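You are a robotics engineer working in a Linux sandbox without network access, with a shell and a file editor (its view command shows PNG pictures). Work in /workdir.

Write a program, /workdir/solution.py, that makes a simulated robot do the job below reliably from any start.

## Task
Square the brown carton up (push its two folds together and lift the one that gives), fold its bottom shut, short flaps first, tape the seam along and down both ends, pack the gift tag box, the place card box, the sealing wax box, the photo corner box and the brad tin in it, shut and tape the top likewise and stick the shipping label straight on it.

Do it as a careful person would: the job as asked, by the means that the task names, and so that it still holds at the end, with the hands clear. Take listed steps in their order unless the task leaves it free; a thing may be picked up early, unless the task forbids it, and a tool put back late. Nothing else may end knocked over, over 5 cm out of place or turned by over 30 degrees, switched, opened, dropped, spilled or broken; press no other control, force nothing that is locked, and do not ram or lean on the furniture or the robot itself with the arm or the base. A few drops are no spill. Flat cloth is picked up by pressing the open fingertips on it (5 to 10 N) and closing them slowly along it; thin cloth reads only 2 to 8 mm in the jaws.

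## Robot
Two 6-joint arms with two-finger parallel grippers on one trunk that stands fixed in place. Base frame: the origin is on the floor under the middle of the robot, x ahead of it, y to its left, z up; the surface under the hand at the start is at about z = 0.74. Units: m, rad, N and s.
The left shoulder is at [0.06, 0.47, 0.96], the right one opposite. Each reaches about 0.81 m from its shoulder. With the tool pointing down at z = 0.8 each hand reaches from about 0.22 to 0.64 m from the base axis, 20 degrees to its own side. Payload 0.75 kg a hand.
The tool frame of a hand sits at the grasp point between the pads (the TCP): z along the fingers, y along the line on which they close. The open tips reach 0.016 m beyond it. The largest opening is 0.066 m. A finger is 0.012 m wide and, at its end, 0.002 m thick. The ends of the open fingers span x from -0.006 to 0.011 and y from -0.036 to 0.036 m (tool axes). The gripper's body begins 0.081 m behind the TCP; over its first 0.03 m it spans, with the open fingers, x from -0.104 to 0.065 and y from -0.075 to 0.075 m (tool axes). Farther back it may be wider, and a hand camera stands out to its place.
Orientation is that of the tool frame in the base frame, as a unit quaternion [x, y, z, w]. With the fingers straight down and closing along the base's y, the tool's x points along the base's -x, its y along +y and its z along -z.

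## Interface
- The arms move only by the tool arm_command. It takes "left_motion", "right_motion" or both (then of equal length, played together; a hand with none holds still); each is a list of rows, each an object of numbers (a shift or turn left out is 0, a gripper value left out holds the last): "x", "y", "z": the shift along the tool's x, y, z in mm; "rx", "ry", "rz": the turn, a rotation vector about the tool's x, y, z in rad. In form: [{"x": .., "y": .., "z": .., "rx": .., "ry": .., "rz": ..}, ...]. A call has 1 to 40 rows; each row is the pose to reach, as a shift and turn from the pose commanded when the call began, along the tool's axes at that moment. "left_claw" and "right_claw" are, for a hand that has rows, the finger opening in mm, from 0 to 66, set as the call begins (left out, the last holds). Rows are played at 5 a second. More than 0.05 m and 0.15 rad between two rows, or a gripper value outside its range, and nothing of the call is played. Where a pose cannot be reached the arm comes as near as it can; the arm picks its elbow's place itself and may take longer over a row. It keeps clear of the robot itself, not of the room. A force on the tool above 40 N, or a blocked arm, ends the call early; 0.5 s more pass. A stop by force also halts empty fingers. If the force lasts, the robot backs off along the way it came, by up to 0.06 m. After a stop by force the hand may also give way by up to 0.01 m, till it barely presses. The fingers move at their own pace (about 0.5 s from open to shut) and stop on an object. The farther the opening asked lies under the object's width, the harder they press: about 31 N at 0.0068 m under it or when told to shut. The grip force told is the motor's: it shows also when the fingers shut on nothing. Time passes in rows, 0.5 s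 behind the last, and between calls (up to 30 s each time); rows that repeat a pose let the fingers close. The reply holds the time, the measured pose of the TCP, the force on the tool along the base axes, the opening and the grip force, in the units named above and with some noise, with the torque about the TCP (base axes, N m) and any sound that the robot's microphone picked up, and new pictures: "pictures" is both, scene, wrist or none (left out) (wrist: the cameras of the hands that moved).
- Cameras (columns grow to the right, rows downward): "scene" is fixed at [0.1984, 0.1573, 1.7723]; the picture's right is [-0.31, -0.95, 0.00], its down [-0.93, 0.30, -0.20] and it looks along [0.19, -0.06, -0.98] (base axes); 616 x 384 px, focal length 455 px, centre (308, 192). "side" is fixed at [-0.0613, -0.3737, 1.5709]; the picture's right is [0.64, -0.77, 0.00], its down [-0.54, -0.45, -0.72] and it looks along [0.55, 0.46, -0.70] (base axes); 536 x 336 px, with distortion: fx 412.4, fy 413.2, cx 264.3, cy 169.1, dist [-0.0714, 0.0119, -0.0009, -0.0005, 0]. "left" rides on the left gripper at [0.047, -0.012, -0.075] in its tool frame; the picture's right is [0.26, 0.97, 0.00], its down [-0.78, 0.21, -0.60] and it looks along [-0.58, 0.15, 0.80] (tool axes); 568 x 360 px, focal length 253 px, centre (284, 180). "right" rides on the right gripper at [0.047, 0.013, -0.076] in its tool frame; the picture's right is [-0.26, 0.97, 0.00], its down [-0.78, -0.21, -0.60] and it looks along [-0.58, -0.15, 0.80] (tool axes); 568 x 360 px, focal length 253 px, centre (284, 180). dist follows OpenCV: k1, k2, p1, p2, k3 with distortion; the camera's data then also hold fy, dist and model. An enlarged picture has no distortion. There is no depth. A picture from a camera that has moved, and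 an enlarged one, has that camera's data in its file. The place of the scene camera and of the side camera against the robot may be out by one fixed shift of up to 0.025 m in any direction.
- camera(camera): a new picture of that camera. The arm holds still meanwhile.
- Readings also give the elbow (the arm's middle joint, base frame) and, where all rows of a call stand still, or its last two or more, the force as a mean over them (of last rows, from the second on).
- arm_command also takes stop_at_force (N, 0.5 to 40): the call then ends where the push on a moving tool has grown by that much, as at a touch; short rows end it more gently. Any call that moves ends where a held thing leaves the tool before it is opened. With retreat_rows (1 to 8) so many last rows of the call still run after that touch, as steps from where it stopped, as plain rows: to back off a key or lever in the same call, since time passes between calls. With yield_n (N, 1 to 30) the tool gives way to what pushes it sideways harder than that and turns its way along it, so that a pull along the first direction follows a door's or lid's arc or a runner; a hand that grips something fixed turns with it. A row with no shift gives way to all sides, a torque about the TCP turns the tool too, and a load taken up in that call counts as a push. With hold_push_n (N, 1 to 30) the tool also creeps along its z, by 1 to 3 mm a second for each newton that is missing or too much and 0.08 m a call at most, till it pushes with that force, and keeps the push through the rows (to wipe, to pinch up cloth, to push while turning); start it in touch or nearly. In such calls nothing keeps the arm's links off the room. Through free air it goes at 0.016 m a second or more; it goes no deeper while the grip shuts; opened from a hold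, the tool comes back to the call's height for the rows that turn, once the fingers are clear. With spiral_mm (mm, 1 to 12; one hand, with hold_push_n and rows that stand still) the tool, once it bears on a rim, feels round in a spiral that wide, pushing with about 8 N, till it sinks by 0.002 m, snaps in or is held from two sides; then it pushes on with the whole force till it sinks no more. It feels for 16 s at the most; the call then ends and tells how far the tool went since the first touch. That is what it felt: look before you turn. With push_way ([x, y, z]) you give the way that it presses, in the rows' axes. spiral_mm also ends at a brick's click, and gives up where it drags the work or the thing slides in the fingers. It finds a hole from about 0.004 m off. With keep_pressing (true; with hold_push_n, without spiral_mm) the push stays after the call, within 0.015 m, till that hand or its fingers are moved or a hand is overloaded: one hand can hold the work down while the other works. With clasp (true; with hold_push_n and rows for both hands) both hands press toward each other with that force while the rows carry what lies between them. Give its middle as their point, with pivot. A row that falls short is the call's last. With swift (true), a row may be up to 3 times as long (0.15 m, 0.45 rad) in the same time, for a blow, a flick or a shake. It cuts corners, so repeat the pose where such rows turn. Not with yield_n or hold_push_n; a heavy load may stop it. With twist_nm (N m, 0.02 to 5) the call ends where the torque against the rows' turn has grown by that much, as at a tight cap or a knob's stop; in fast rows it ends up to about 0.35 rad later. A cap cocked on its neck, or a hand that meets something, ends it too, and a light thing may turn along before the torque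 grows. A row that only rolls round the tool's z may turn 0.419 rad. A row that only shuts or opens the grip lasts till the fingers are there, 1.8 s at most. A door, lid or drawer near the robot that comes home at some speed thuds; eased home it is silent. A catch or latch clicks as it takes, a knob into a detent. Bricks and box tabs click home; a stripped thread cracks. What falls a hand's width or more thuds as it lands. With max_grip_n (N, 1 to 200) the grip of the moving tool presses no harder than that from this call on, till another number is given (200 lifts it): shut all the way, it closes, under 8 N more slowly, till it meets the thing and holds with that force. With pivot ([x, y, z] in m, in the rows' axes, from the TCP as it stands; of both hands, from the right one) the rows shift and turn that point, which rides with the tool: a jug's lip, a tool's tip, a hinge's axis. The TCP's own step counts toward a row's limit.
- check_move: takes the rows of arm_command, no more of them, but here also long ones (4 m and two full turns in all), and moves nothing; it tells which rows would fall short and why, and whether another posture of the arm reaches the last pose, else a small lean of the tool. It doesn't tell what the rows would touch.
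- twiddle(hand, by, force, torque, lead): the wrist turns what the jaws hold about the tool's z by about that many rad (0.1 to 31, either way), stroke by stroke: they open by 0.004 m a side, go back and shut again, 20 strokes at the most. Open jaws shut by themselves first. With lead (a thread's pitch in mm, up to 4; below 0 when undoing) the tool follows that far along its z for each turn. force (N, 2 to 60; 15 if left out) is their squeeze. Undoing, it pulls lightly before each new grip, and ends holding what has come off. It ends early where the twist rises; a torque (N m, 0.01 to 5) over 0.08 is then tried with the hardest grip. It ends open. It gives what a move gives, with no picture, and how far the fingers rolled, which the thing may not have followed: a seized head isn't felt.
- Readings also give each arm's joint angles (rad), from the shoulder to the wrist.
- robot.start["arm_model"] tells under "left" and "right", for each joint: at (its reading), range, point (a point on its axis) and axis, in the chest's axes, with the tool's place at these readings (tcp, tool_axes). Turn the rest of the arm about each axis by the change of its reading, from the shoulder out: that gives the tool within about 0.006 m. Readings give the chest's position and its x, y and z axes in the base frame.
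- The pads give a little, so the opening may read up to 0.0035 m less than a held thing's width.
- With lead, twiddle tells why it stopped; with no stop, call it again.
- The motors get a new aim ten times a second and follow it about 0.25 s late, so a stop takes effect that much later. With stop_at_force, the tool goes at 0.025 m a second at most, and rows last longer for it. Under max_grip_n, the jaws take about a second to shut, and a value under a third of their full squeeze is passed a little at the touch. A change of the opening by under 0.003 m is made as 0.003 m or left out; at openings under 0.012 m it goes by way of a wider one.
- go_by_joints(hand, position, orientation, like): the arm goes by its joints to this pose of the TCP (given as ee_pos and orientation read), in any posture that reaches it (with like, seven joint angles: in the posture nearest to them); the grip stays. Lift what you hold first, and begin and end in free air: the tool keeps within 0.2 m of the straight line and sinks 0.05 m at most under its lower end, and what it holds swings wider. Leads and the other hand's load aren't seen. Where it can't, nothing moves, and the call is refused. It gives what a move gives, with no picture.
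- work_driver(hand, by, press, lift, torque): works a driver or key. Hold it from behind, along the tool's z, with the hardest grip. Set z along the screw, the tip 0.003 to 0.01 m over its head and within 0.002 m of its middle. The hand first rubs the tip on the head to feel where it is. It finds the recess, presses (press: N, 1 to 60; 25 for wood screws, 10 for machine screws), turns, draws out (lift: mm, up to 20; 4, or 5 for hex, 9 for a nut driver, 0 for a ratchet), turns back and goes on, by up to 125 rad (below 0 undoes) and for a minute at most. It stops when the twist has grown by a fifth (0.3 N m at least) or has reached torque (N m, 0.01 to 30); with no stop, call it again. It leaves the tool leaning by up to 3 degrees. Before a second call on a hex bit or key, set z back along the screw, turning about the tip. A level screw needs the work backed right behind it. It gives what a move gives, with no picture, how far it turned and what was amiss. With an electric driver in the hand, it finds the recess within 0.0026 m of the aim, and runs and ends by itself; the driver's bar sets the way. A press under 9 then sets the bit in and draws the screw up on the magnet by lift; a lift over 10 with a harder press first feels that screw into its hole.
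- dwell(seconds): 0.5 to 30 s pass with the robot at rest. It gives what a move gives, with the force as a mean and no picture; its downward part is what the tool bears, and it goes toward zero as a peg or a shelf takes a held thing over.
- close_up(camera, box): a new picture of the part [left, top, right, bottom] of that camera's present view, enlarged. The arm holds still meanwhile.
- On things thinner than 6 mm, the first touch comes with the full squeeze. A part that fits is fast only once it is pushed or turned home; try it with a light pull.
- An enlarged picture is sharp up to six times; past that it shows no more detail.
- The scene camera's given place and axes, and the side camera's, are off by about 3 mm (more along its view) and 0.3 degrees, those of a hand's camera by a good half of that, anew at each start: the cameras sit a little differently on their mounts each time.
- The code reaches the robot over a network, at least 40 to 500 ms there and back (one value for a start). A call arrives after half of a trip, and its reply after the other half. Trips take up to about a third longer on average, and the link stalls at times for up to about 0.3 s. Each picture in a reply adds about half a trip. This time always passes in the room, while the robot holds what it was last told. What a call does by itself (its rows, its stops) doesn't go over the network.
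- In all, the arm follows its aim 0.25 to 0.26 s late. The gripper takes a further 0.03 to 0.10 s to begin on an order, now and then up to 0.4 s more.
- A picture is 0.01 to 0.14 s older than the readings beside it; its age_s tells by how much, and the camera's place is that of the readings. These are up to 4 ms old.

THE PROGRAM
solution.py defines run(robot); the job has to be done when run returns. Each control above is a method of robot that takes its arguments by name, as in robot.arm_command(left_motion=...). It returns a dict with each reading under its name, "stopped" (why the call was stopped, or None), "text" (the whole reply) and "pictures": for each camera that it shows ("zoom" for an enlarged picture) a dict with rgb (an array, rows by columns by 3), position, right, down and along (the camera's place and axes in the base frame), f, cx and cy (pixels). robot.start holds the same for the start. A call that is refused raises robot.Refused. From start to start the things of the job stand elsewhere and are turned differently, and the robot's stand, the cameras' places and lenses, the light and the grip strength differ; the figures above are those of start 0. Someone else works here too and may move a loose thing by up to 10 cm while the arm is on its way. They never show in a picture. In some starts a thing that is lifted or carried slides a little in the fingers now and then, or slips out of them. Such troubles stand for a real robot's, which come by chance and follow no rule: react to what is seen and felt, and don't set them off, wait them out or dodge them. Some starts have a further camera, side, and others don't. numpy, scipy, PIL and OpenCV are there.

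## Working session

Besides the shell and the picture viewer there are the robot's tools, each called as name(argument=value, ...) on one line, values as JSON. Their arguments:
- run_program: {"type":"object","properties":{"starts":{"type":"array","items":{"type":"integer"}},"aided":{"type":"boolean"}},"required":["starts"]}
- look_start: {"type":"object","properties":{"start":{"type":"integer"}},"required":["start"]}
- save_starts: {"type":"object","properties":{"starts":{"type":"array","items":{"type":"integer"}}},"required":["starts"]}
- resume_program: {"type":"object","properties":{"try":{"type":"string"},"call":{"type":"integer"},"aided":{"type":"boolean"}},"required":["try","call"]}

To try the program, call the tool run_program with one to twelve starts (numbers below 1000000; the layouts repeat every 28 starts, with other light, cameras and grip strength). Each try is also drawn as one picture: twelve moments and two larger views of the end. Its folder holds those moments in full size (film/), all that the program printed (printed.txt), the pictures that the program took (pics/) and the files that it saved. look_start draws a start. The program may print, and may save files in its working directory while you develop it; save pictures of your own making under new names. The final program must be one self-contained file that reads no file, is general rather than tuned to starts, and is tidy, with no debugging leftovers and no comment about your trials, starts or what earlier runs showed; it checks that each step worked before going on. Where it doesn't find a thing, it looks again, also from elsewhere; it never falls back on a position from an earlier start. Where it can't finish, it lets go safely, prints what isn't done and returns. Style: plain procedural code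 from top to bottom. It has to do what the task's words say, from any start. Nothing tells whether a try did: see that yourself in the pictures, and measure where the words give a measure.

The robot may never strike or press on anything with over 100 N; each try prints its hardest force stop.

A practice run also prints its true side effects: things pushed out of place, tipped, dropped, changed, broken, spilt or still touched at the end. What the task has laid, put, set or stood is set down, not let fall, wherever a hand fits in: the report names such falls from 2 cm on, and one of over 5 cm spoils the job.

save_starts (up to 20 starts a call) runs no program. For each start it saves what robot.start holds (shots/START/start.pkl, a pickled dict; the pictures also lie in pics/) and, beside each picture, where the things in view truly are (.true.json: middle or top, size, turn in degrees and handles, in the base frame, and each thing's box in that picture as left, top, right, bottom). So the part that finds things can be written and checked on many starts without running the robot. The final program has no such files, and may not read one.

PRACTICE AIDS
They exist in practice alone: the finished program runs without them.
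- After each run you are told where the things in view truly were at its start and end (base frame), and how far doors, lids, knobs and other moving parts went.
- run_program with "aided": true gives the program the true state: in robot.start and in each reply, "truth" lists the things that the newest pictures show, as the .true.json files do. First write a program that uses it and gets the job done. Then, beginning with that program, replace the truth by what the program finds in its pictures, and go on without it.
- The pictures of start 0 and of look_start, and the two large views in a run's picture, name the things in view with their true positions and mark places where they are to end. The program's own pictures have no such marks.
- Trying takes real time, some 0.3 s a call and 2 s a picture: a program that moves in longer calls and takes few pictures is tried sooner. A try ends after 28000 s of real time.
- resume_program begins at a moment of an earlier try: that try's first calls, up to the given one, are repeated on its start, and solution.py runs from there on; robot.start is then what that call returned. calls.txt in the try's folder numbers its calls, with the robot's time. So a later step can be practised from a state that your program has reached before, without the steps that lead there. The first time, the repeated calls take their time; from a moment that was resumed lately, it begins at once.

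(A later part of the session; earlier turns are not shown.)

```bash
cd /workdir && cat src/p6_flaps.py src/p7_taping.py
```

```text
# ------------------------------------------------------------------ folding the flaps

def on_top(spot, along, across, up):
    """A point given along and across the carton, and by its height over the shut flaps."""
    return at(spot, along, across, STANCES[STATE['stance']][1] + 0.0495 + up)


def drag_way(path):
    """The left hand pinches the near long flap, takes the carton along the path and leaves it."""
    way = [tip(on_top(spot, 0.02, -0.075, 0.045), tool(spot[2] + 180, 45)) for spot in path]
    return [shifted(way[0], 0.07 * Z)] + way + [shifted(way[-1], 0.07 * Z)]


def drag_to(goal):
    for _ in range(5):
        if apart(SPOT['carton'], goal) < 0.018:
            return
        way = drag_way(floor_path(goal))
        approach('left', way, 0.04)
        if not still_there():
            continue
        go(0.015, left=way[1])
        settle('left')
        jaws(left=0)
        go(0.01, 0.05, left=way[2:-1])
        settle('left')
        jaws(left=0.03)
        go(0.02, left=way[-1])
        expect_carton(STATE['stance'], goal)
        park('left')
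        see_carton()
    raise Failed('the carton could not be moved to where it is taped')


def crease_ways(spot, hand):
    """Ways for a hand to fold its short flap in with one finger, until both fingers stand astride the end wall."""
    arc = np.arange(0, 131, 10) * DEG
    inner = [(0.16, 0.11), (0.135, 0.04), *zip(0.11 - 0.042 * np.sin(arc) + 0.008 * np.cos(arc), 0.042 * np.cos(arc)),
             (0.075, -0.029), (0.075, 0.11)]
    return [[tip(on_top(spot, SIDE[hand] * (along + 0.033), 0.01 + 0.001 * tilt, up), tool(spot[2] - 90, tilt))
             for along, up in inner] for tilt in (10, 18, 25)]


def fold_short_flaps():
    """Fold both short flaps in and crease them against the end walls, so that they stay down."""
    for _ in range(3):
        ways = {hand: choose(hand, crease_ways(SPOT['carton'], hand), 0.066, ('carton',)) for hand in SIDE}
        come_near(ways, 0.066)
        if still_there():
            break
    go(0.02, **{hand: way[1] for hand, way in ways.items()})
    go(0.009, **{hand: way[2:-1] for hand, way in ways.items()})
    settle(*SIDE)
    jaws(left=0.016, right=0.016)
    jaws(left=0.011, right=0.011)
    jaws(left=0.066, right=0.066)
    go(0.02, **{hand: way[-1] for hand, way in ways.items()})
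    expect_carton(STATE['stance'], SPOT['carton'], SPOT['carton'][4:] * [1, 0, 1, 0] + [0, 90, 0, 90])


def long_flap_way(spot, hand, angles):
    """A fingertip on a long flap, the left hand's on the far one, as it goes through these angles."""
    side, arc = SIDE[hand], np.array(angles) * DEG
    outer = [(0.12, 0.12), (0.1, 0.058), *zip(0.075 - 0.058 * np.sin(arc) + 0.004 * np.cos(arc), 0.058 * np.cos(arc) + 0.004 * np.sin(arc))]
    return [tip(on_top(spot, 0, side * across, up), tool(spot[2] + 25 + 90 * side, 48)) for across, up in outer]


def fold_long_flaps():
    """Fold both long flaps down together. Tells whether they went all the way."""
    for _ in range(3):
        ways = {hand: long_flap_way(SPOT['carton'], hand, range(0, 96, 5)) for hand in SIDE}
        come_near(ways, 0)
        if still_there():
            break
    go(0.02, **{hand: way[1] for hand, way in ways.items()})
    go(0.01, **{hand: way[2:] for hand, way in ways.items()})
    short = max(gap(actual(hand), aim(hand))[0] for hand in SIDE)
    go(0.02, **{hand: way[-3:5:-2] + way[:1] for hand, way in ways.items()})
    expect_carton(STATE['stance'], SPOT['carton'], [45, 90, 45, 90])
    park()
    return short < 0.014 and see_carton()[[4, 6]].min() > 28


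def fold_shut():
    plan_taping()
    drag_to(PLACE['taping'])
    for _ in range(3):
        fold_short_flaps()
        park()
        see_carton()
        if fold_long_flaps():
            return
    raise Failed('the flaps do not go down')


# ------------------------------------------------------------------ the tape gun

# The gun's frame sits in its roller: x runs up the handle, y toward the roll and z along the roller.
GUN = dict(runs=0)      # how it sits in the hand, where it belongs, and how often the strip in hand has been run
GUN_GRIP = inverse(tip(np.array([0.18, 0.033, 0.026]), frame(Z, -X)))
GUN_BODY = np.vstack([disc(0, 0, 0.0125, (-0.029, 0.029)), disc(0.106, 0.06, 0.053, (-0.029, 0.022)),
                      corners((0.2, 0.25, 0.297), (0.022, 0.044), (-0.012, 0.012))])
GUN_WEIGHT, GUN_CENTRE, SHOULDER_TORQUE = 4.2, np.array([0.133, 0.045, 0]), 15.0
# With the forearm level, the wrist swings from the posture that picks the gun up to the one that tapes.
CARRY = np.array([[0.38, 0.22, 1.44, 1.57, bend, -1.57] for bend in (1.5, 0.45, -0.45)])
# The roller's way, as (along the seam, over the top, lean of the handle).
TO_WALL = [(-0.18, 0.04, -15), (-0.15, -0.01, -60), (-0.143, -0.037, -60), (-0.135, -0.035, -60)]
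UP_WALL = [(-0.126, -0.034, -60), (-0.126, -0.015, -63), (-0.126, 0.035, -63)]
TO_TOP = [(-0.108, 0.035, 5), (-0.101, 0.0125, 5)]
ALONG_TOP = [(-0.04, 0.0125, 5), (0.04, 0.0125, 5)]
TEAR_OFF = [(0.03, 0.055, 0), (-0.065, 0.06, 0)]


def rolling(spot, stations, grip):
    """The tool poses that put the gun's roller at these stations."""
    a, n = heading(spot[2]), heading(spot[2] - 90)
    return [pose(on_top(spot, along - 0.003, 0, up), frame(n, Z * np.cos(lean * DEG) + a * np.sin(lean * DEG))) @ inverse(grip)
            for along, up, lean in stations]


def lying_gun(spot):
    return placed(spot, GUN_MIDDLE) @ pose([0.106, -0.06, 0], np.diag([-1, 1, -1]))


def holding(spot):
    """The left hand's open fingers keep both long flaps down, at the end that the strip runs toward."""
    return tip(on_top(spot, 0.09, 0, 0.002), tool(spot[2] + 180, 52))


def gun_spare(path, skip, grip=GUN_GRIP):
    """How much the right arm has to spare on this joint path with the gun in its hand: in joints, strength and room."""
    poses = [forward('right', q) for q in path]
    strain = 0
    for q, T in zip(path, poses):
        lever = apply(T @ grip, GUN_CENTRE) - SHOULDER['right']
        strain = max(strain, abs(torques('right', q)[0][1]) + GUN_WEIGHT * lever @ heading(q[0] / DEG))
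    body, skip = np.vstack([apply(T @ grip, GUN_BODY) for T in poses]), skip + ('table',)
    return [min(slack(q - ARM['right']['offset']) for q in path) - 0.04, np.abs(path[:, 4]).min() - 0.15, 0.1 * (SHOULDER_TORQUE - strain),
            8 * room('right', poses, 0.022, skip), 8 * clearance(body, skip)]


def taping_path(spot):
    way = rolling(spot, TO_WALL + UP_WALL + TO_TOP + ALONG_TOP + TEAR_OFF, gripped([4, 0, 5, 3]))
    found = [postures('right', T) for T in way]
    if not all(found):
        raise Failed('the seam is out of reach')
    return np.array([min(both, key=lambda q: q[4]) for both in found])


def taping_spare(spot):
    """What there is to spare in all the steps that are done with the carton at this spot."""
    try:
        path = taping_path(spot)
    except Failed:
        return [-1]
    skip = ('carton',)
    grasping = apply(lying_gun(SPOT['tape gun']) @ inverse(GUN_GRIP), hand_points('right', 0.05))
    return (gun_spare(path, ('carton', 'tape gun')) + [2 * (spot[0] - STATE['mat'][0] + 0.17), 0.3 - 0.02 * abs(spot[2] - 133)]
            + [4 * clearance(disc(*spot[:2], 0.137, (0.745,)), ('table', 'carton')) - 0.02]
            + [5 * distance(grasping, spot, LENGTH / 2, BREADTH / 2, 1) - 0.03]
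            + [max(spare(hand, way[:2] + way[-3:], 0.066, skip) for way in crease_ways(spot, hand)[::2]) for hand in SIDE]
            + [spare(hand, long_flap_way(spot, hand, (95,)), 0, skip) for hand in SIDE]
            + [max(spare(hand, way[1:], 0, skip) for way in swinging_ways(hand, spot, spot - 95 * Z, spot[2], LENGTH / 2)[1:3])
               for hand in SIDE]
            + [spare('left', [T], 0.066, skip) for T in (holding(spot), drag_way([spot])[1])])


def plan_taping():
    """Choose where the carton is shut and taped."""
    starts = [(x, y, turn) for x in (0.36, 0.39, 0.42) for y in (-0.07, -0.03, 0.01, 0.05) for turn in (128, 138)]
    PLACE['taping'] = best_plan(taping_spare, starts, [0.02, 0.02, 6])


def raising(spot, askew, pull, sideways, turn):
    """The gun is stood up on its front end, which is drawn along the table only while the gun is fairly flat."""
    lying, grasp, foot = lying_gun(spot), inverse(GUN_GRIP)[:3, 3], 0.029 * Z

    def axes(t):
        return rot(Z, (askew + turn * t * t) * DEG) @ rot(heading(spot[2] + 90 - sideways), 78 * t * DEG) @ lying[:3, :3]

    first, last = (apply(lying, grasp) - pull * t * heading(spot[2]) + axes(t) @ (foot - grasp) for t in (0, 1))
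    way = []
    for t in np.linspace(0, 1, 16):
        p = first + (last - first) * min(1, 1.8 * t) - axes(t) @ foot
        way.append(pose(np.r_[p[:2], TABLE - 0.001 - (GUN_BODY @ axes(t)[2]).min()], axes(t)))
    return [shifted(way[0], 0.08 * Z)] + way + [shifted(way[-1], 0.07 * Z)]


def plan_raising(spot, grip):
    """The right arm's joint path from over the lying gun to where the gun hangs from the hand."""
    def path_of(x, step=1.0):
        way = [T @ inverse(grip) for T in raising(spot, *x)]
        start = nearest('right', way[0], np.array([0.4, 0.4, 1.8, 0, 1, -2.7]))
        return [start] + [trace({'right': nearest('right', a, start)}, {'right': [b]}, step, 1)['right'] for a, b in zip(way, way[1:])]

    def margins(x):
        try:
            path = np.vstack(path_of(x))
        except Failed:
            return [-1]
        path = np.vstack([path, np.linspace(path[-1], CARRY[0], 6)])
        return gun_spare(path, ('tape gun',), grip) + [0.2 - 0.006 * abs(x[0]), 0.4 - 2 * x[1]]

    starts = [(askew, pull, 20, turn) for askew in (0, -12) for pull in (-0.02, 0.02, 0.06) for turn in (-20, -40, -60)]
    return path_of(best_plan(margins, starts, [5, 0.02, 12, 12]), 0.015)


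def bear(weight):
    """The right arm takes over so much of the gun's weight."""
    grip = gripped(GUN['seat'])
    ARM['right']['load'] = (apply(grip, GUN_CENTRE) * (weight == GUN_WEIGHT), weight * Z)
    ARM['right']['held'] = apply(grip, GUN_BODY) if weight else np.zeros((0, 3))


def gripped(x):
    """The gun's frame in the hand's, if it has pitched and twisted by x[:2] degrees and slid by x[2:] mm."""
    return pose([x[2] / 1000, 0, x[3] / 1000], rot(Z, x[1] * DEG) @ rot(Y, -x[0] * DEG)) @ GUN_GRIP


def gun_parts(picture, T):
    """The blue handle and hub, the orange roll and the shiny side plate, which may show any colour; nearer ones last."""
    eye = apply(inverse(T), picture['pose'][:3, 3])
    handle = np.vstack([corners((0.172, 0.29), (0.022, 0.044), (-0.0145, 0.0145)), corners((0.167, 0.294), (0.026, 0.04), (-0.01, 0.01))])
    parts = [(2, disc(0.106, 0.06, 0.053, (-0.024, 0.024))), (1, disc(0.106, 0.06, 0.035, (0.024 * np.sign(eye[2]),)))]
    parts.insert(2 * int(eye[0] > 0.16), (1, handle))
    if eye[2] > 0.027:
        parts.append((3, np.vstack([disc(0, 0, 0.015, (0.027,)), disc(0.106, 0.06, 0.03, (0.027,)), corners((0.19,), (0.02, 0.046), (0.027,))])))
    return [(number, apply(T, points)) for number, points in parts]


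def fit_grip(pictures, T, guess):
    clues = [[clue(picture, names) for names in ('blue', 'orange wood')] for picture in pictures]
    for picture, fields in zip(pictures, clues):
        image = paint(picture, gun_parts(picture, T @ gripped(guess)))
        for number, weight in enumerate((1, 0.4)):
            fields[number] = fields[number] * weight / (np.count_nonzero(image == number + 1) + 2000)

    def score(x):
        seen = sum(agreement(picture, gun_parts(picture, T @ gripped(x)), fields)[0] for picture, fields in zip(pictures, clues))
        return seen - 0.002 * np.sum(np.minimum(((x - [guess[0], 0, guess[2], guess[3]]) / [15, 1.5, 10, 4]) ** 2, [25, 400, 25, 25]))

    slid = max((guess + [pitch, 0, along, out] for pitch in (-12, 0, 12) for along in (0, 30, 60, 90) for out in (0, 16, 32)), key=score)
    x = max((climb(score, start, [4, 1, 4, 2], 2) for start in (guess, guess + [10, 0, 0, 0], slid)), key=score)
    return minimize(lambda y: -score(y), x, method='Nelder-Mead', options=dict(initial_simplex=x + 2 * np.eye(5, 4), maxfev=150)).x


def see_grip():
    """See how the gun sits in the hand. Tells whether that is still as before."""
    T, before = actual('right'), GUN['seat']
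    if not 0.012 < width('right') < 0.032:
        bear(0)
        raise Failed('the tape gun has left the hand')
    GUN['seat'] = fit_grip([take('right'), look_at(apply(T @ gripped(before), GUN_BODY), 0.06)], T, before) * [1, 0, 1, 1]
    bear(GUN_WEIGHT)
    return np.abs(GUN['seat'] - before).max() < 8


def check_grip():
    see_grip()
    if (np.abs(GUN['seat']) > [14, 1, 28, 16]).any():
        raise Failed('the tape gun has slid in the hand')


def look_for_gun():
    """If the gun has been moved since the hand left it, it belongs where it lies now."""
    look_for('tape gun')
    if 'place' not in GUN or 'left at' in GUN and apart(SPOT['tape gun'], GUN['left at']) > 0.02:
        GUN['place'] = SPOT['tape gun']
    GUN['left at'] = SPOT['tape gun']


def pick_gun():
    for _ in range(5):
        look_for_gun()
        over, down, *up, away = plan_raising(SPOT['tape gun'], GUN_GRIP)
        travel('right', over)
        jaws(right=0.05)
        if still_in_view('tape gun', 'right'):
            del GUN['left at']
            play({'right': down})
            settle('right')
            jaws(right=0)
            if 0.018 < width('right') < 0.027:
                break
            jaws(right=0.05)
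            play({'right': np.vstack([down[::-1], over])})
        park('right')
    else:
        raise Failed('the tape gun could not be picked up')
    GUN['seat'] = np.array([0., 0, 4, 2])
    del BLOCKS['tape gun']
    bear(3)
    play({'right': np.vstack(up)})
    bear(GUN_WEIGHT)
    play({'right': away})
    check_grip()
    for q in CARRY:
        hop('right', q)
    check_grip()


def put_gun_back():
    """Lay the gun down where it belongs, however it now sits in the hand."""
    if ARM['right']['q'][4] < 0:
        travel('right', CARRY[2])
        hop('right', CARRY[1])
        hop('right', CARRY[0])
    see_grip()
    for _ in range(3):
        over, down, *up, away = plan_raising(GUN['place'], gripped(GUN['seat']))
        hop('right', away[-1])
        if see_grip():
            break
        rise('right', by=0.06)
    play({'right': away[::-1]})
    bear(3)
    play({'right': np.vstack([down[-1], *up])[::-1]})
    bear(0)
    jaws(right=0.05)
    play({'right': np.vstack([down[::-1], over])})
    remember('tape gun', GUN['place'])
    park('right')
    look_for_gun()


# ------------------------------------------------------------------ taping

def press(hand, T, force):
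    """Come down on the carton at this pose and stay there, pressing."""
    go(0.015, **{hand: shifted(T, 0.018 * Z)})
    push(hand, -Z)
    go(0.01, **{hand: T})
    push(hand, -force * Z)
    go(hold=2, **{hand: T})


def roll(stations, step, force=(0, 0, 0)):
    """Take the gun's roller through these stations, pressing with this force."""
    grip = gripped(GUN['seat'])
    push('right', force, grip[:3, 3])
    go(step, right=rolling(SPOT['carton'], stations, grip))


def run_tape():
    """One strip, up the right-hand end wall and along most of the seam, while the left hand holds the carton."""
    approach('left', [shifted(holding(SPOT['carton']), up * Z) for up in (0.1, 0)], 0.066)
    if not still_there():
        raise Failed('the carton has been moved')
    spot, a = SPOT['carton'], heading(SPOT['carton'][2])
    press('left', holding(spot), 12)
    expect_carton(STATE['stance'], spot, [90] * 4)
    travel('right', taping_path(spot)[0])
    roll(TO_WALL[:2], 0.03)
    check_grip()
    GUN['runs'] += 1
    roll(TO_WALL[2:], 0.008)
    settle('right')
    for force in (3, 4, 5):
        roll(UP_WALL[:1], 0.004, force * a)
    roll(UP_WALL[1:], 0.005, 4.5 * a)
    roll(TO_TOP[:1], 0.01)
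    see_grip()
    roll(TO_TOP[1:], 0.005)
    roll(ALONG_TOP, 0.008, -6 * Z)
    roll(TEAR_OFF, 0.01)
    see_grip()
    travel('right', CARRY[2])
    rise('left', by=0.06)
    park('left')


def taped(picture, places):
    """Whether tape shows at these places, each (along, up), on either side of the middle: it is much less blue than the card."""
    blue = colours(picture)[1]

    def tones(acrosses):
        return np.array([sample(picture, blue, [on_top(SPOT['carton'], along, across, up) for across in acrosses], np.nan) for along, up in places])

    card = np.median(tones((-0.055, -0.045, 0.045, 0.055)), 1)
    return np.array([tones(side * np.array([0.004, 0.008, 0.012, 0.016])).min(1) < card - 0.13 for side in (1, -1)])


def strip_holds():
    """Look at the strip: on the seam with the scene camera, on the end wall with the right hand's."""
    spot = see_carton()
    seam = taped(look_at(around(spot, 0.13, 0.91), 0), [(along, 0) for along in np.arange(-0.105, 0.02, 0.01)])
    views = [[tip(on_top(spot, 0.0003 * turn - 0.16, -0.0007 * turn, 0.03), tool(spot[2] - turn, tilt))]
             for turn in (0, 25, 50) for tilt in (25, 10)]
    approach('right', choose('right', views, 0.066), 0.066)
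    wall = taped(take('right'), [(-LENGTH / 2, up) for up in np.arange(-0.032, -0.007, 0.004)])
    park('right')
    return seam.all(0).mean() > 0.9 and wall.any(0).mean() > 0.8


def lay_strip():
    while not (GUN['runs'] and strip_holds()):
        if GUN['runs'] == 3:
            STATE['doubts'].append('a strip of tape does not seem to hold')
            break
        if apart(see_carton(), PLACE['taping']) > 0.03:
            swing_to(PLACE['taping'])
        pick_gun()
        run_tape()
        put_gun_back()
    for _ in range(3):
        look_for_gun()
        if apart(SPOT['tape gun'], GUN['place']) < 0.04:
            break
        pick_gun()
        put_gun_back()
    GUN['runs'] = 0


def turn_round():
    swing_to(PLACE['taping'] - [0, 0, 180])
    expect_carton(STATE['stance'], SPOT['carton'][:3] + [0, 0, 180])
```

```bash
cd /workdir && cat src/p8_packing.py src/p9_run.py && cat src/p4_seeing.py | head -150
```

```text
# ------------------------------------------------------------------ packing

# The things are stacked in the middle, where the short flaps don't reach when they are creased. For each: its place along
# and across the carton, the height of its underside when let go, how far from its middle it is held, and the hand's tilt.
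STACK = {'gift tag box': (-0.023, 0.012, 0.758, 0.025, 18), 'sealing wax box': (0.031, 0.009, 0.76, 0.028, 18),
         'place card box': (-0.003, 0.005, 0.783, 0.027, 10), 'photo corner box': (-0.002, -0.022, 0.811, 0.02, 0),
         'brad tin': (-0.002, 0.035, 0.811, 0, 0)}
GRIP_DEPTH, OVER_FLAPS = 0.012, 0.945


def picking_way(name):
    """The left hand comes down on a thing and lifts it higher than the carton's flaps."""
    spot, (length, breadth, height, _), (off, tilt) = SPOT[name], ITEMS[name], STACK[name][3:]
    turns = (0, -25, 25, -50, 50, -75, 75) if length == breadth else spot[2] + np.array([0, -180, 180])
    ways = [[tip(np.r_[spot[:2], z + height - GRIP_DEPTH] + off * heading(turn), tool(turn, tilt))
             for z in (TRAY_FLOOR + 0.08, TRAY_FLOOR, OVER_FLAPS)] for turn in sorted(turns, key=abs)]
    return choose('left', ways, min(0.066, breadth + 0.016), (name, 'tray', 'table'), 0.04)


def packing_way(spot, name):
    """The left hand lowers a thing into the carton, shifts it to its place and sets it down."""
    along, across, z, off, tilt = STACK[name]
    return [tip(at(spot, shift, across + off, level + ITEMS[name][2] - GRIP_DEPTH), tool(spot[2] - 90, tilt))
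            for shift, level in ((0, OVER_FLAPS), (0, z + 0.03), (along, z + 0.022), (along, z))]


def make_room(names):
    """See that the carton stands where the left hand reaches into it, but is not in its way at the things."""
    picking = np.vstack([apply(picking_way(name)[1], hand_points('left', 0.066)) for name in names])

    def margins(spot):
        return ([ease('left', packing_way(spot, name)[::3])[0] for name in names]
                + [4 * floor_room(spot), 2 * (spot[0] - STATE['mat'][0] + 0.18), 0.25 - 0.005 * abs(spot[2] - 90),
                   5 * distance(picking, spot, LENGTH / 2, BREADTH / 2, 0.915) - 0.02, spare('left', drag_way([spot]), 0.04, ('carton',))])

    if min(margins(SPOT['carton'][:3])) < 0.03:
        starts = [(x, SPOT['tray'][1] - y, 90) for x in (0.36, 0.4) for y in (0.26, 0.29, 0.32, 0.36)]
        drag_to(best_plan(margins, starts, [0.02, 0.02, 6]))


def holds(name):
    return abs(width('left') - ITEMS[name][1] + 0.001) < 0.005


def pack_one(name):
    """Put one thing into the carton. Tells whether it got there."""
    breadth = ITEMS[name][1]
    over, down, up = way = picking_way(name)
    approach('left', way, min(0.066, breadth + 0.016))
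    if not still_in_view(name, 'left'):
        return False
    go(0.015, left=down)
    settle('left')
    jaws(left=0)
    if holds(name):
        go(0.02, left=up)
    if not holds(name):
        jaws(left=0.066)
        go(left=up)
        return False
    del BLOCKS[name]
    ARM['left']['held'] = apply(inverse(down) @ placed(SPOT[name]), shape_of(name)[0][0][1])
    see_carton()
    over, *down = way = packing_way(SPOT['carton'], name)
    approach('left', way)
    if holds(name):
        go(0.015, left=down)
        settle('left')
    packed = holds(name)
    ARM['left']['held'] = np.zeros((0, 3))
    jaws(left=min(0.066, breadth + 0.008))
    go(0.02, left=way[-2::-1] if packed else over)
    return packed


def put_thing_back():
    name = STATE['to pack'][0]
    over, down, up = picking_way(name)
    approach('left', [up, down])
    go(0.015, left=down)
    ARM['left']['held'] = np.zeros((0, 3))
    jaws(left=min(0.066, ITEMS[name][1] + 0.016))
    go(left=up)


def pack():
    left = STATE.setdefault('to pack', list(STACK))
    for _ in range(len(left) + 6):
        park()
        look_for(left[0])
        make_room(left)
        if pack_one(left[0]):
            left.pop(0)
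        if not left:
            park()
            return see_carton()
    raise Failed(f'the {left[0]} could not be packed')


# ------------------------------------------------------------------ the label

def pinching(spot, z, turn, tilt, roll=0, back=0.0):
    """The right hand's fingertips above and below the near right corner of a label at this spot and height."""
    forth = heading(spot[2] + turn)
    return tip(apply(placed(spot, z), [-0.048, -0.022, 0]) - back * forth, tool(spot[2] + turn, tilt, roll - 90))


def label_place(spot):
    return np.r_[at(spot, 0, -0.015, 0)[:2], spot[2] - 180]


def laying_way(spot, turn):
    """The label's hanging end touches first, and the rest is rolled down after it."""
    return [pinching(label_place(spot), on_top(spot, 0, 0, up)[2], turn, 65, roll, back) for up, roll, back in
            ((0.11, 0, 0), (0.08, -25, 0), (0.045, -20, 0), (0.025, -10, 0), (0.008, 0, 0), (0.012, 0, 0.05), (0.1, 0, 0.06))]


def dab(spot, along, across):
    """The left hand's fingertips on the label."""
    return tip(on_top(spot, along, across - 0.015, 0.002), tool(spot[2] + 146, 40))


def peel_label():
    """Take the label off its feeder. Gives the angle between the fingers and the label's length."""
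    for _ in range(4):
        look_for('label')
        spot = SPOT['label']
        drawn = np.r_[spot[:2] + 0.02 * heading(spot[2])[:2], spot[2]]
        ways = {(turn, tilt): [pinching(place, LABEL_HEIGHT + up, turn, tilt, 0, back) for place, up, back in
                               ((spot, 0.1, 0.05), (spot, 0, 0.04), (spot, 0, 0), (spot, 0.02, 0), (drawn, 0.06, 0), (drawn, 0.2, 0))]
                for turn in (65, 75, 85) for tilt in (70, 65, 60, 55)}
        way = choose('right', ways.values(), 0.02, ('feeder',), 0.05)
        approach('right', way, 0.02)
        go(0.02, right=way[1])
        settle('right')
        before = SPOT['label']
        look_for('label', reach=0.03, swing=8)
        if apart(SPOT['label'], before) < 0.008:
            go(0.008, right=way[2])
            settle('right')
            jaws(right=0)
            go(0.01, right=way[3:])
            return next(turn for (turn, _), option in ways.items() if option is way)
        go(right=way[0])
        park('right')
    raise Failed('the label could not be taken')


def stick_label():
    turn = peel_label()
    spot = see_carton()
    over, *down, out, away = way = laying_way(spot, turn)
    approach('right', way)
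    go(0.02, right=down[0])
    settle('right')
    go(0.006, right=down[1:])
    hold = dab(spot, -0.025, 0.015)
    approach('left', [shifted(hold, 0.06 * Z + 0.04 * Y), hold], 0)
    press('left', hold, 8)
    jaws(right=0.012)
    go(0.005, right=out)
    go(right=away)
    park('right')
    rise('left', by=0.02)
    for along, across in [(0, 0)] + [(along, across) for along in (-0.022, 0.022, -0.046, 0.046) for across in (0.026, -0.026)]:
        press('left', dab(spot, along, across), 6)
        rise('left', by=0.02)
    rise('left', by=0.06)
    park()
    spot = see_carton()
    seen, match = find('stuck label', look_at(around(spot, 0.12, 0.85), 0), label_place(spot), 0.04, 16)
    if match < 0.3 or abs(seen[2] - label_place(spot)[2]) > 5:
        raise Failed('the label is not straight on the carton')


# ------------------------------------------------------------------ the job

STEPS = [(calibrate, 'calibrating'), (look_round, 'finding the things'), (square_up, 'squaring the carton up'),
         (stand_on_top, 'standing it on its top'), (fold_shut, 'folding its bottom shut'), (lay_strip, 'taping its bottom from one end'),
         (turn_round, 'turning it round'), (lay_strip, 'taping its bottom from the other end'), (stand_upright, 'standing it upright'),
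         (pack, 'packing it'), (fold_shut, 'folding its top shut'), (lay_strip, 'taping its top from one end'),
         (turn_round, 'turning it round'), (lay_strip, 'taping its top from the other end'), (stick_label, 'sticking the label on')]


def let_go():
    """After a mishap: stop pressing, put down what the hands hold, and take them away."""
    for hand in SIDE:
        push(hand, np.zeros(3))
        halted(hand)
    for hand in 'right', 'left':
        if len(ARM[hand]['held']):
            rise(hand, by=0.06)
            put_gun_back() if hand == 'right' else put_thing_back()
        elif gap(aim(hand), forward(hand, HOME))[0] > 0.05:
            jaws(**{hand: min(width(hand) + 0.02, 0.066)})
            rise(hand, by=np.clip(1 - aim(hand)[2, 3], 0.02, 0.14))
        park(hand)


def attempt(step):
    """Do a step. Gives the reason if it fails."""
    try:
        step()
    except Exception as why:
        return str(why) or type(why).__name__


def run(robot):
    begin(robot)
    for number, (step, _) in enumerate(STEPS):
        for _ in range(6):
            trouble = attempt(step)
            if not trouble:
                break
            for _ in range(3):
                if not attempt(let_go):
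                    break
        else:
            print(f'Stopped, as {trouble}. Not done: ' + ', '.join(name for _, name in STEPS[number:]) + '.')
            break
    for doubt in STATE['doubts']:
        print(f'Perhaps not done: {doubt}.')


# ------------------------------------------------------------------ seeing

SPOT = {}       # for each thing, where it was last seen: x, y and turn in degrees
PALETTE = dict(grey=(0.04, -0.08), card=(0.26, -0.4), wood=(0.53, -0.63), orange=(0.45, -1.0), mat=(-0.35, -0.27),
               green=(-0.17, -0.36), pink=(0.21, -0.03), red=(0.85, -0.2), blue=(-0.22, 0.24))
# For each thing to pack: length, width, height and the colours of its box.
ITEMS = {'place card box': (0.095, 0.055, 0.03, 'pink red'), 'gift tag box': (0.09, 0.052, 0.028, 'green mat'),
         'sealing wax box': (0.1, 0.04, 0.024, 'red'), 'photo corner box': (0.06, 0.045, 0.026, 'blue'),
         'brad tin': (0.046, 0.046, 0.022, 'card wood orange')}
TRAY_FLOOR, LABEL_HEIGHT, GUN_MIDDLE = 0.745, 0.815, 0.769
LENGTH, BREADTH, HEIGHT, FLAP = 0.227, 0.153, 0.096, (0.076, 0.072)
# For each way the carton rests: the turn of its axes (length, breadth, toward the open end) and its middle's height.
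STANCES = {'lying': (rot(X, -np.pi / 2), TABLE + BREADTH / 2 + 0.001), 'inverted': (np.eye(3), 0.864), 'upright': (np.eye(3), 0.791)}


def share(picture, names):
    """For each pixel, how far it has one of the named colours, from 0 to 1."""
    if 'shares' not in picture:
        red, blue, light = colours(picture)
        far = np.array([(red - r) ** 2 + (blue - b) ** 2 for r, b in PALETTE.values()])
        weight = np.exp((far.min(0) - far) / 0.015)
        lit = np.clip((light - 3.2) / 0.4, 0, 1)
        shares = picture['shares'] = dict(zip(PALETTE, weight / weight.sum(0) * lit))
        bright = np.clip((light - 4.75) / 0.3, 0, 1)
        shares['white'] = shares['grey'] * bright
        shares['dark'] = 1 - lit + (shares['grey'] + shares['pink']) * (1 - bright)
        shares['pink'] = shares['pink'] * bright
    return sum(picture['shares'][name] for name in names.split())


def clue(picture, names):
    """For each pixel: 1 where it has one of these colours, -1 where it hasn't, 0 where the robot may hide it."""
    return 2 * share(picture, names) - 1 + (0 if 'dark' in names else share(picture, 'dark'))


def paint(picture, parts):
    """An image of which part shows where. A part is (number, points of a convex body); later ones cover earlier ones."""
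    image = np.zeros(picture['rgb'].shape[:2], np.uint8)
    for number, points in parts:
        cv2.fillConvexPoly(image, cv2.convexHull(np.round(16 * project(picture, points)).astype(np.int32)), number, shift=4)
    return image


def agreement(picture, parts, clues):
    """How well the parts agree with the clues, one for each number: in sum, and as a mean from -1 to 1."""
    image = paint(picture, parts)
    u, v, w, h = cv2.boundingRect(image)
    image = image[v:v + h, u:u + w]
    total = sum(float(field[v:v + h, u:u + w][image == k + 1].sum()) for k, field in enumerate(clues))
    return total, total / max(np.count_nonzero(image), 1)


def climb(score, x, steps, rounds=5):
    """Search from x for the highest score, in ever finer steps."""
    x = np.array(x, float)
    best = score(x)
    for moves in (np.diag(steps)[np.flatnonzero(steps)] / 2 ** k for k in range(rounds)):
        for _ in range(15):
            start = x
            for move in list(moves) + [None]:
                for trial in [2 * x - start] if move is None else [x + move, x - move]:
                    value = score(trial)
                    if value > best:
                        best, x = value, trial
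                        break
            if x is start:
                break
    return x


def on_plane(picture, pixels, z):
    """The points at this height that show at these pixels."""
    C = picture['pose']
    d = ((np.asarray(pixels) - picture['centre']) / picture['f']) @ C[:3, :2].T + C[:3, 2]
    return C[:3, 3] + d * (z - C[2, 3]) / np.minimum(d[..., 2:], -0.01)


def scan(picture, model, clues, guess, reach, turns):
    """The place within reach of the guess, and the turn, at which a model agrees best with the clues."""
    found = []
    small = [cv2.resize(field.astype(np.float32), None, fx=0.5, fy=0.5, interpolation=cv2.INTER_AREA) for field in clues]
    z = np.mean(model(guess)[-1][1][:, 2])
    middle = on_plane(picture, np.array(picture['rgb'].shape[1::-1]) / 2, z)
    for turn in turns:
        image = paint(picture, model(np.r_[middle[:2], guess[2] + turn, guess[3:]]))[::2, ::2]
        u, v, w, h = cv2.boundingRect(image)
        anchor = np.clip((project(picture, middle) / 2 - [u, v]).astype(int), 0, [w - 1, h - 1])
        score = sum(cv2.filter2D(field, -1, (image[v:v + h, u:u + w] == k + 1).astype(np.float32), anchor=tuple(anchor.tolist()),
                                 borderType=cv2.BORDER_CONSTANT) for k, field in enumerate(small))
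        spots = on_plane(picture, 2 * np.stack(np.indices(score.shape)[::-1], -1), z)[..., :2]
        score[np.linalg.norm(spots - guess[:2], axis=2) > reach] = -1e9
        found.append((score.max(), np.r_[spots.reshape(-1, 2)[score.argmax()], guess[2] + turn, guess[3:]]))
    return max(found, key=lambda option: option[0])[1]


def disc(x, y, radius, heights):
    return np.array([[x + radius * np.cos(a), y + radius * np.sin(a), z] for a in np.arange(16) * np.pi / 8 for z in heights])


def shape_of(name):
    """A thing's parts in its own frame, and the colours that they show in."""
    if name == 'tape gun':
        return [(1, corners((-0.19, -0.062), (-0.037, -0.017), (0.757, 0.781))), (2, disc(0, 0, 0.053, (0.748, 0.797))),
                (1, disc(0, 0, 0.037, (0.798,)))], ['blue', 'orange wood card']
    if name == 'label':
        return [(1, corners((-0.025, 0.08), (-0.052, 0.052), (LABEL_HEIGHT,))),
                (2, corners((-0.057, 0.057), (-0.038, 0.038), (LABEL_HEIGHT,)))], ['dark', 'white']
    if name == 'stuck label':
        top = STANCES['upright'][1] + HEIGHT / 2 + 0.002
        return [(1, corners((-0.07, 0.07), (-0.051, 0.051), (top,))),
                (2, corners((-0.057, 0.057), (-0.038, 0.038), (top,)))], ['card wood orange', 'white']
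    if name == 'tray':
        return [(1, corners((-0.145, 0.145), (-0.1, 0.1), (TABLE, 0.751)))], ['card white pink red blue green']
    length, breadth, height, paints = ITEMS[name]
    a, b, top = length / 2, breadth / 2, TRAY_FLOOR + height
    if length == breadth:
        return [(1, disc(0, 0, a + 0.01, (top,))), (2, disc(0, 0, a - 0.0055, (top,)))], [paints, 'white']
    return [(1, corners((-a, a), (-b, b), (TRAY_FLOOR, top))),
            (2, corners((0.0065 - a, a - 0.0065), (0.0065 - b, b - 0.0065), (top,)))], [paints, 'white']


def find(name, picture, guess, reach=0.0, swing=0):
    """Where a thing is in a picture, within reach and swing of the guess, and how well it matches there."""
    parts, paints = shape_of(name)
    clues = [clue(picture, names) for names in paints]

    def model(spot):
        return [(number, apply(placed(spot), points)) for number, points in parts]

    if reach:
        guess = scan(picture, model, clues, np.array(guess, float), reach, np.arange(-swing, swing + 1, 8))
    spot = climb(lambda x: agreement(picture, model(x), clues)[0], guess, [0.004, 0.004, 4 * (name != 'brad tin')])
    return spot, agreement(picture, model(spot), clues)[1]


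def around(spot, reach, top=0.8):
    return corners(spot[0] + np.array([-reach, reach]), spot[1] + np.array([-reach, reach]), (TABLE, top))


def part_of(spot, x, y, a, b, top, turn=0):
    """A box to keep clear of, given in the frame of a thing."""
    return (*apply(placed(spot), [x, y, 0])[:2], spot[2] + turn), a, b, top


def remember(name, spot):
    SPOT[name] = np.array(spot, float)
    if name == 'tape gun':
        BLOCKS[name] = [part_of(spot, 0, 0, 0.052, 0.022, 0.802, turn) for turn in (0, 45, 90, 135)] + [
```

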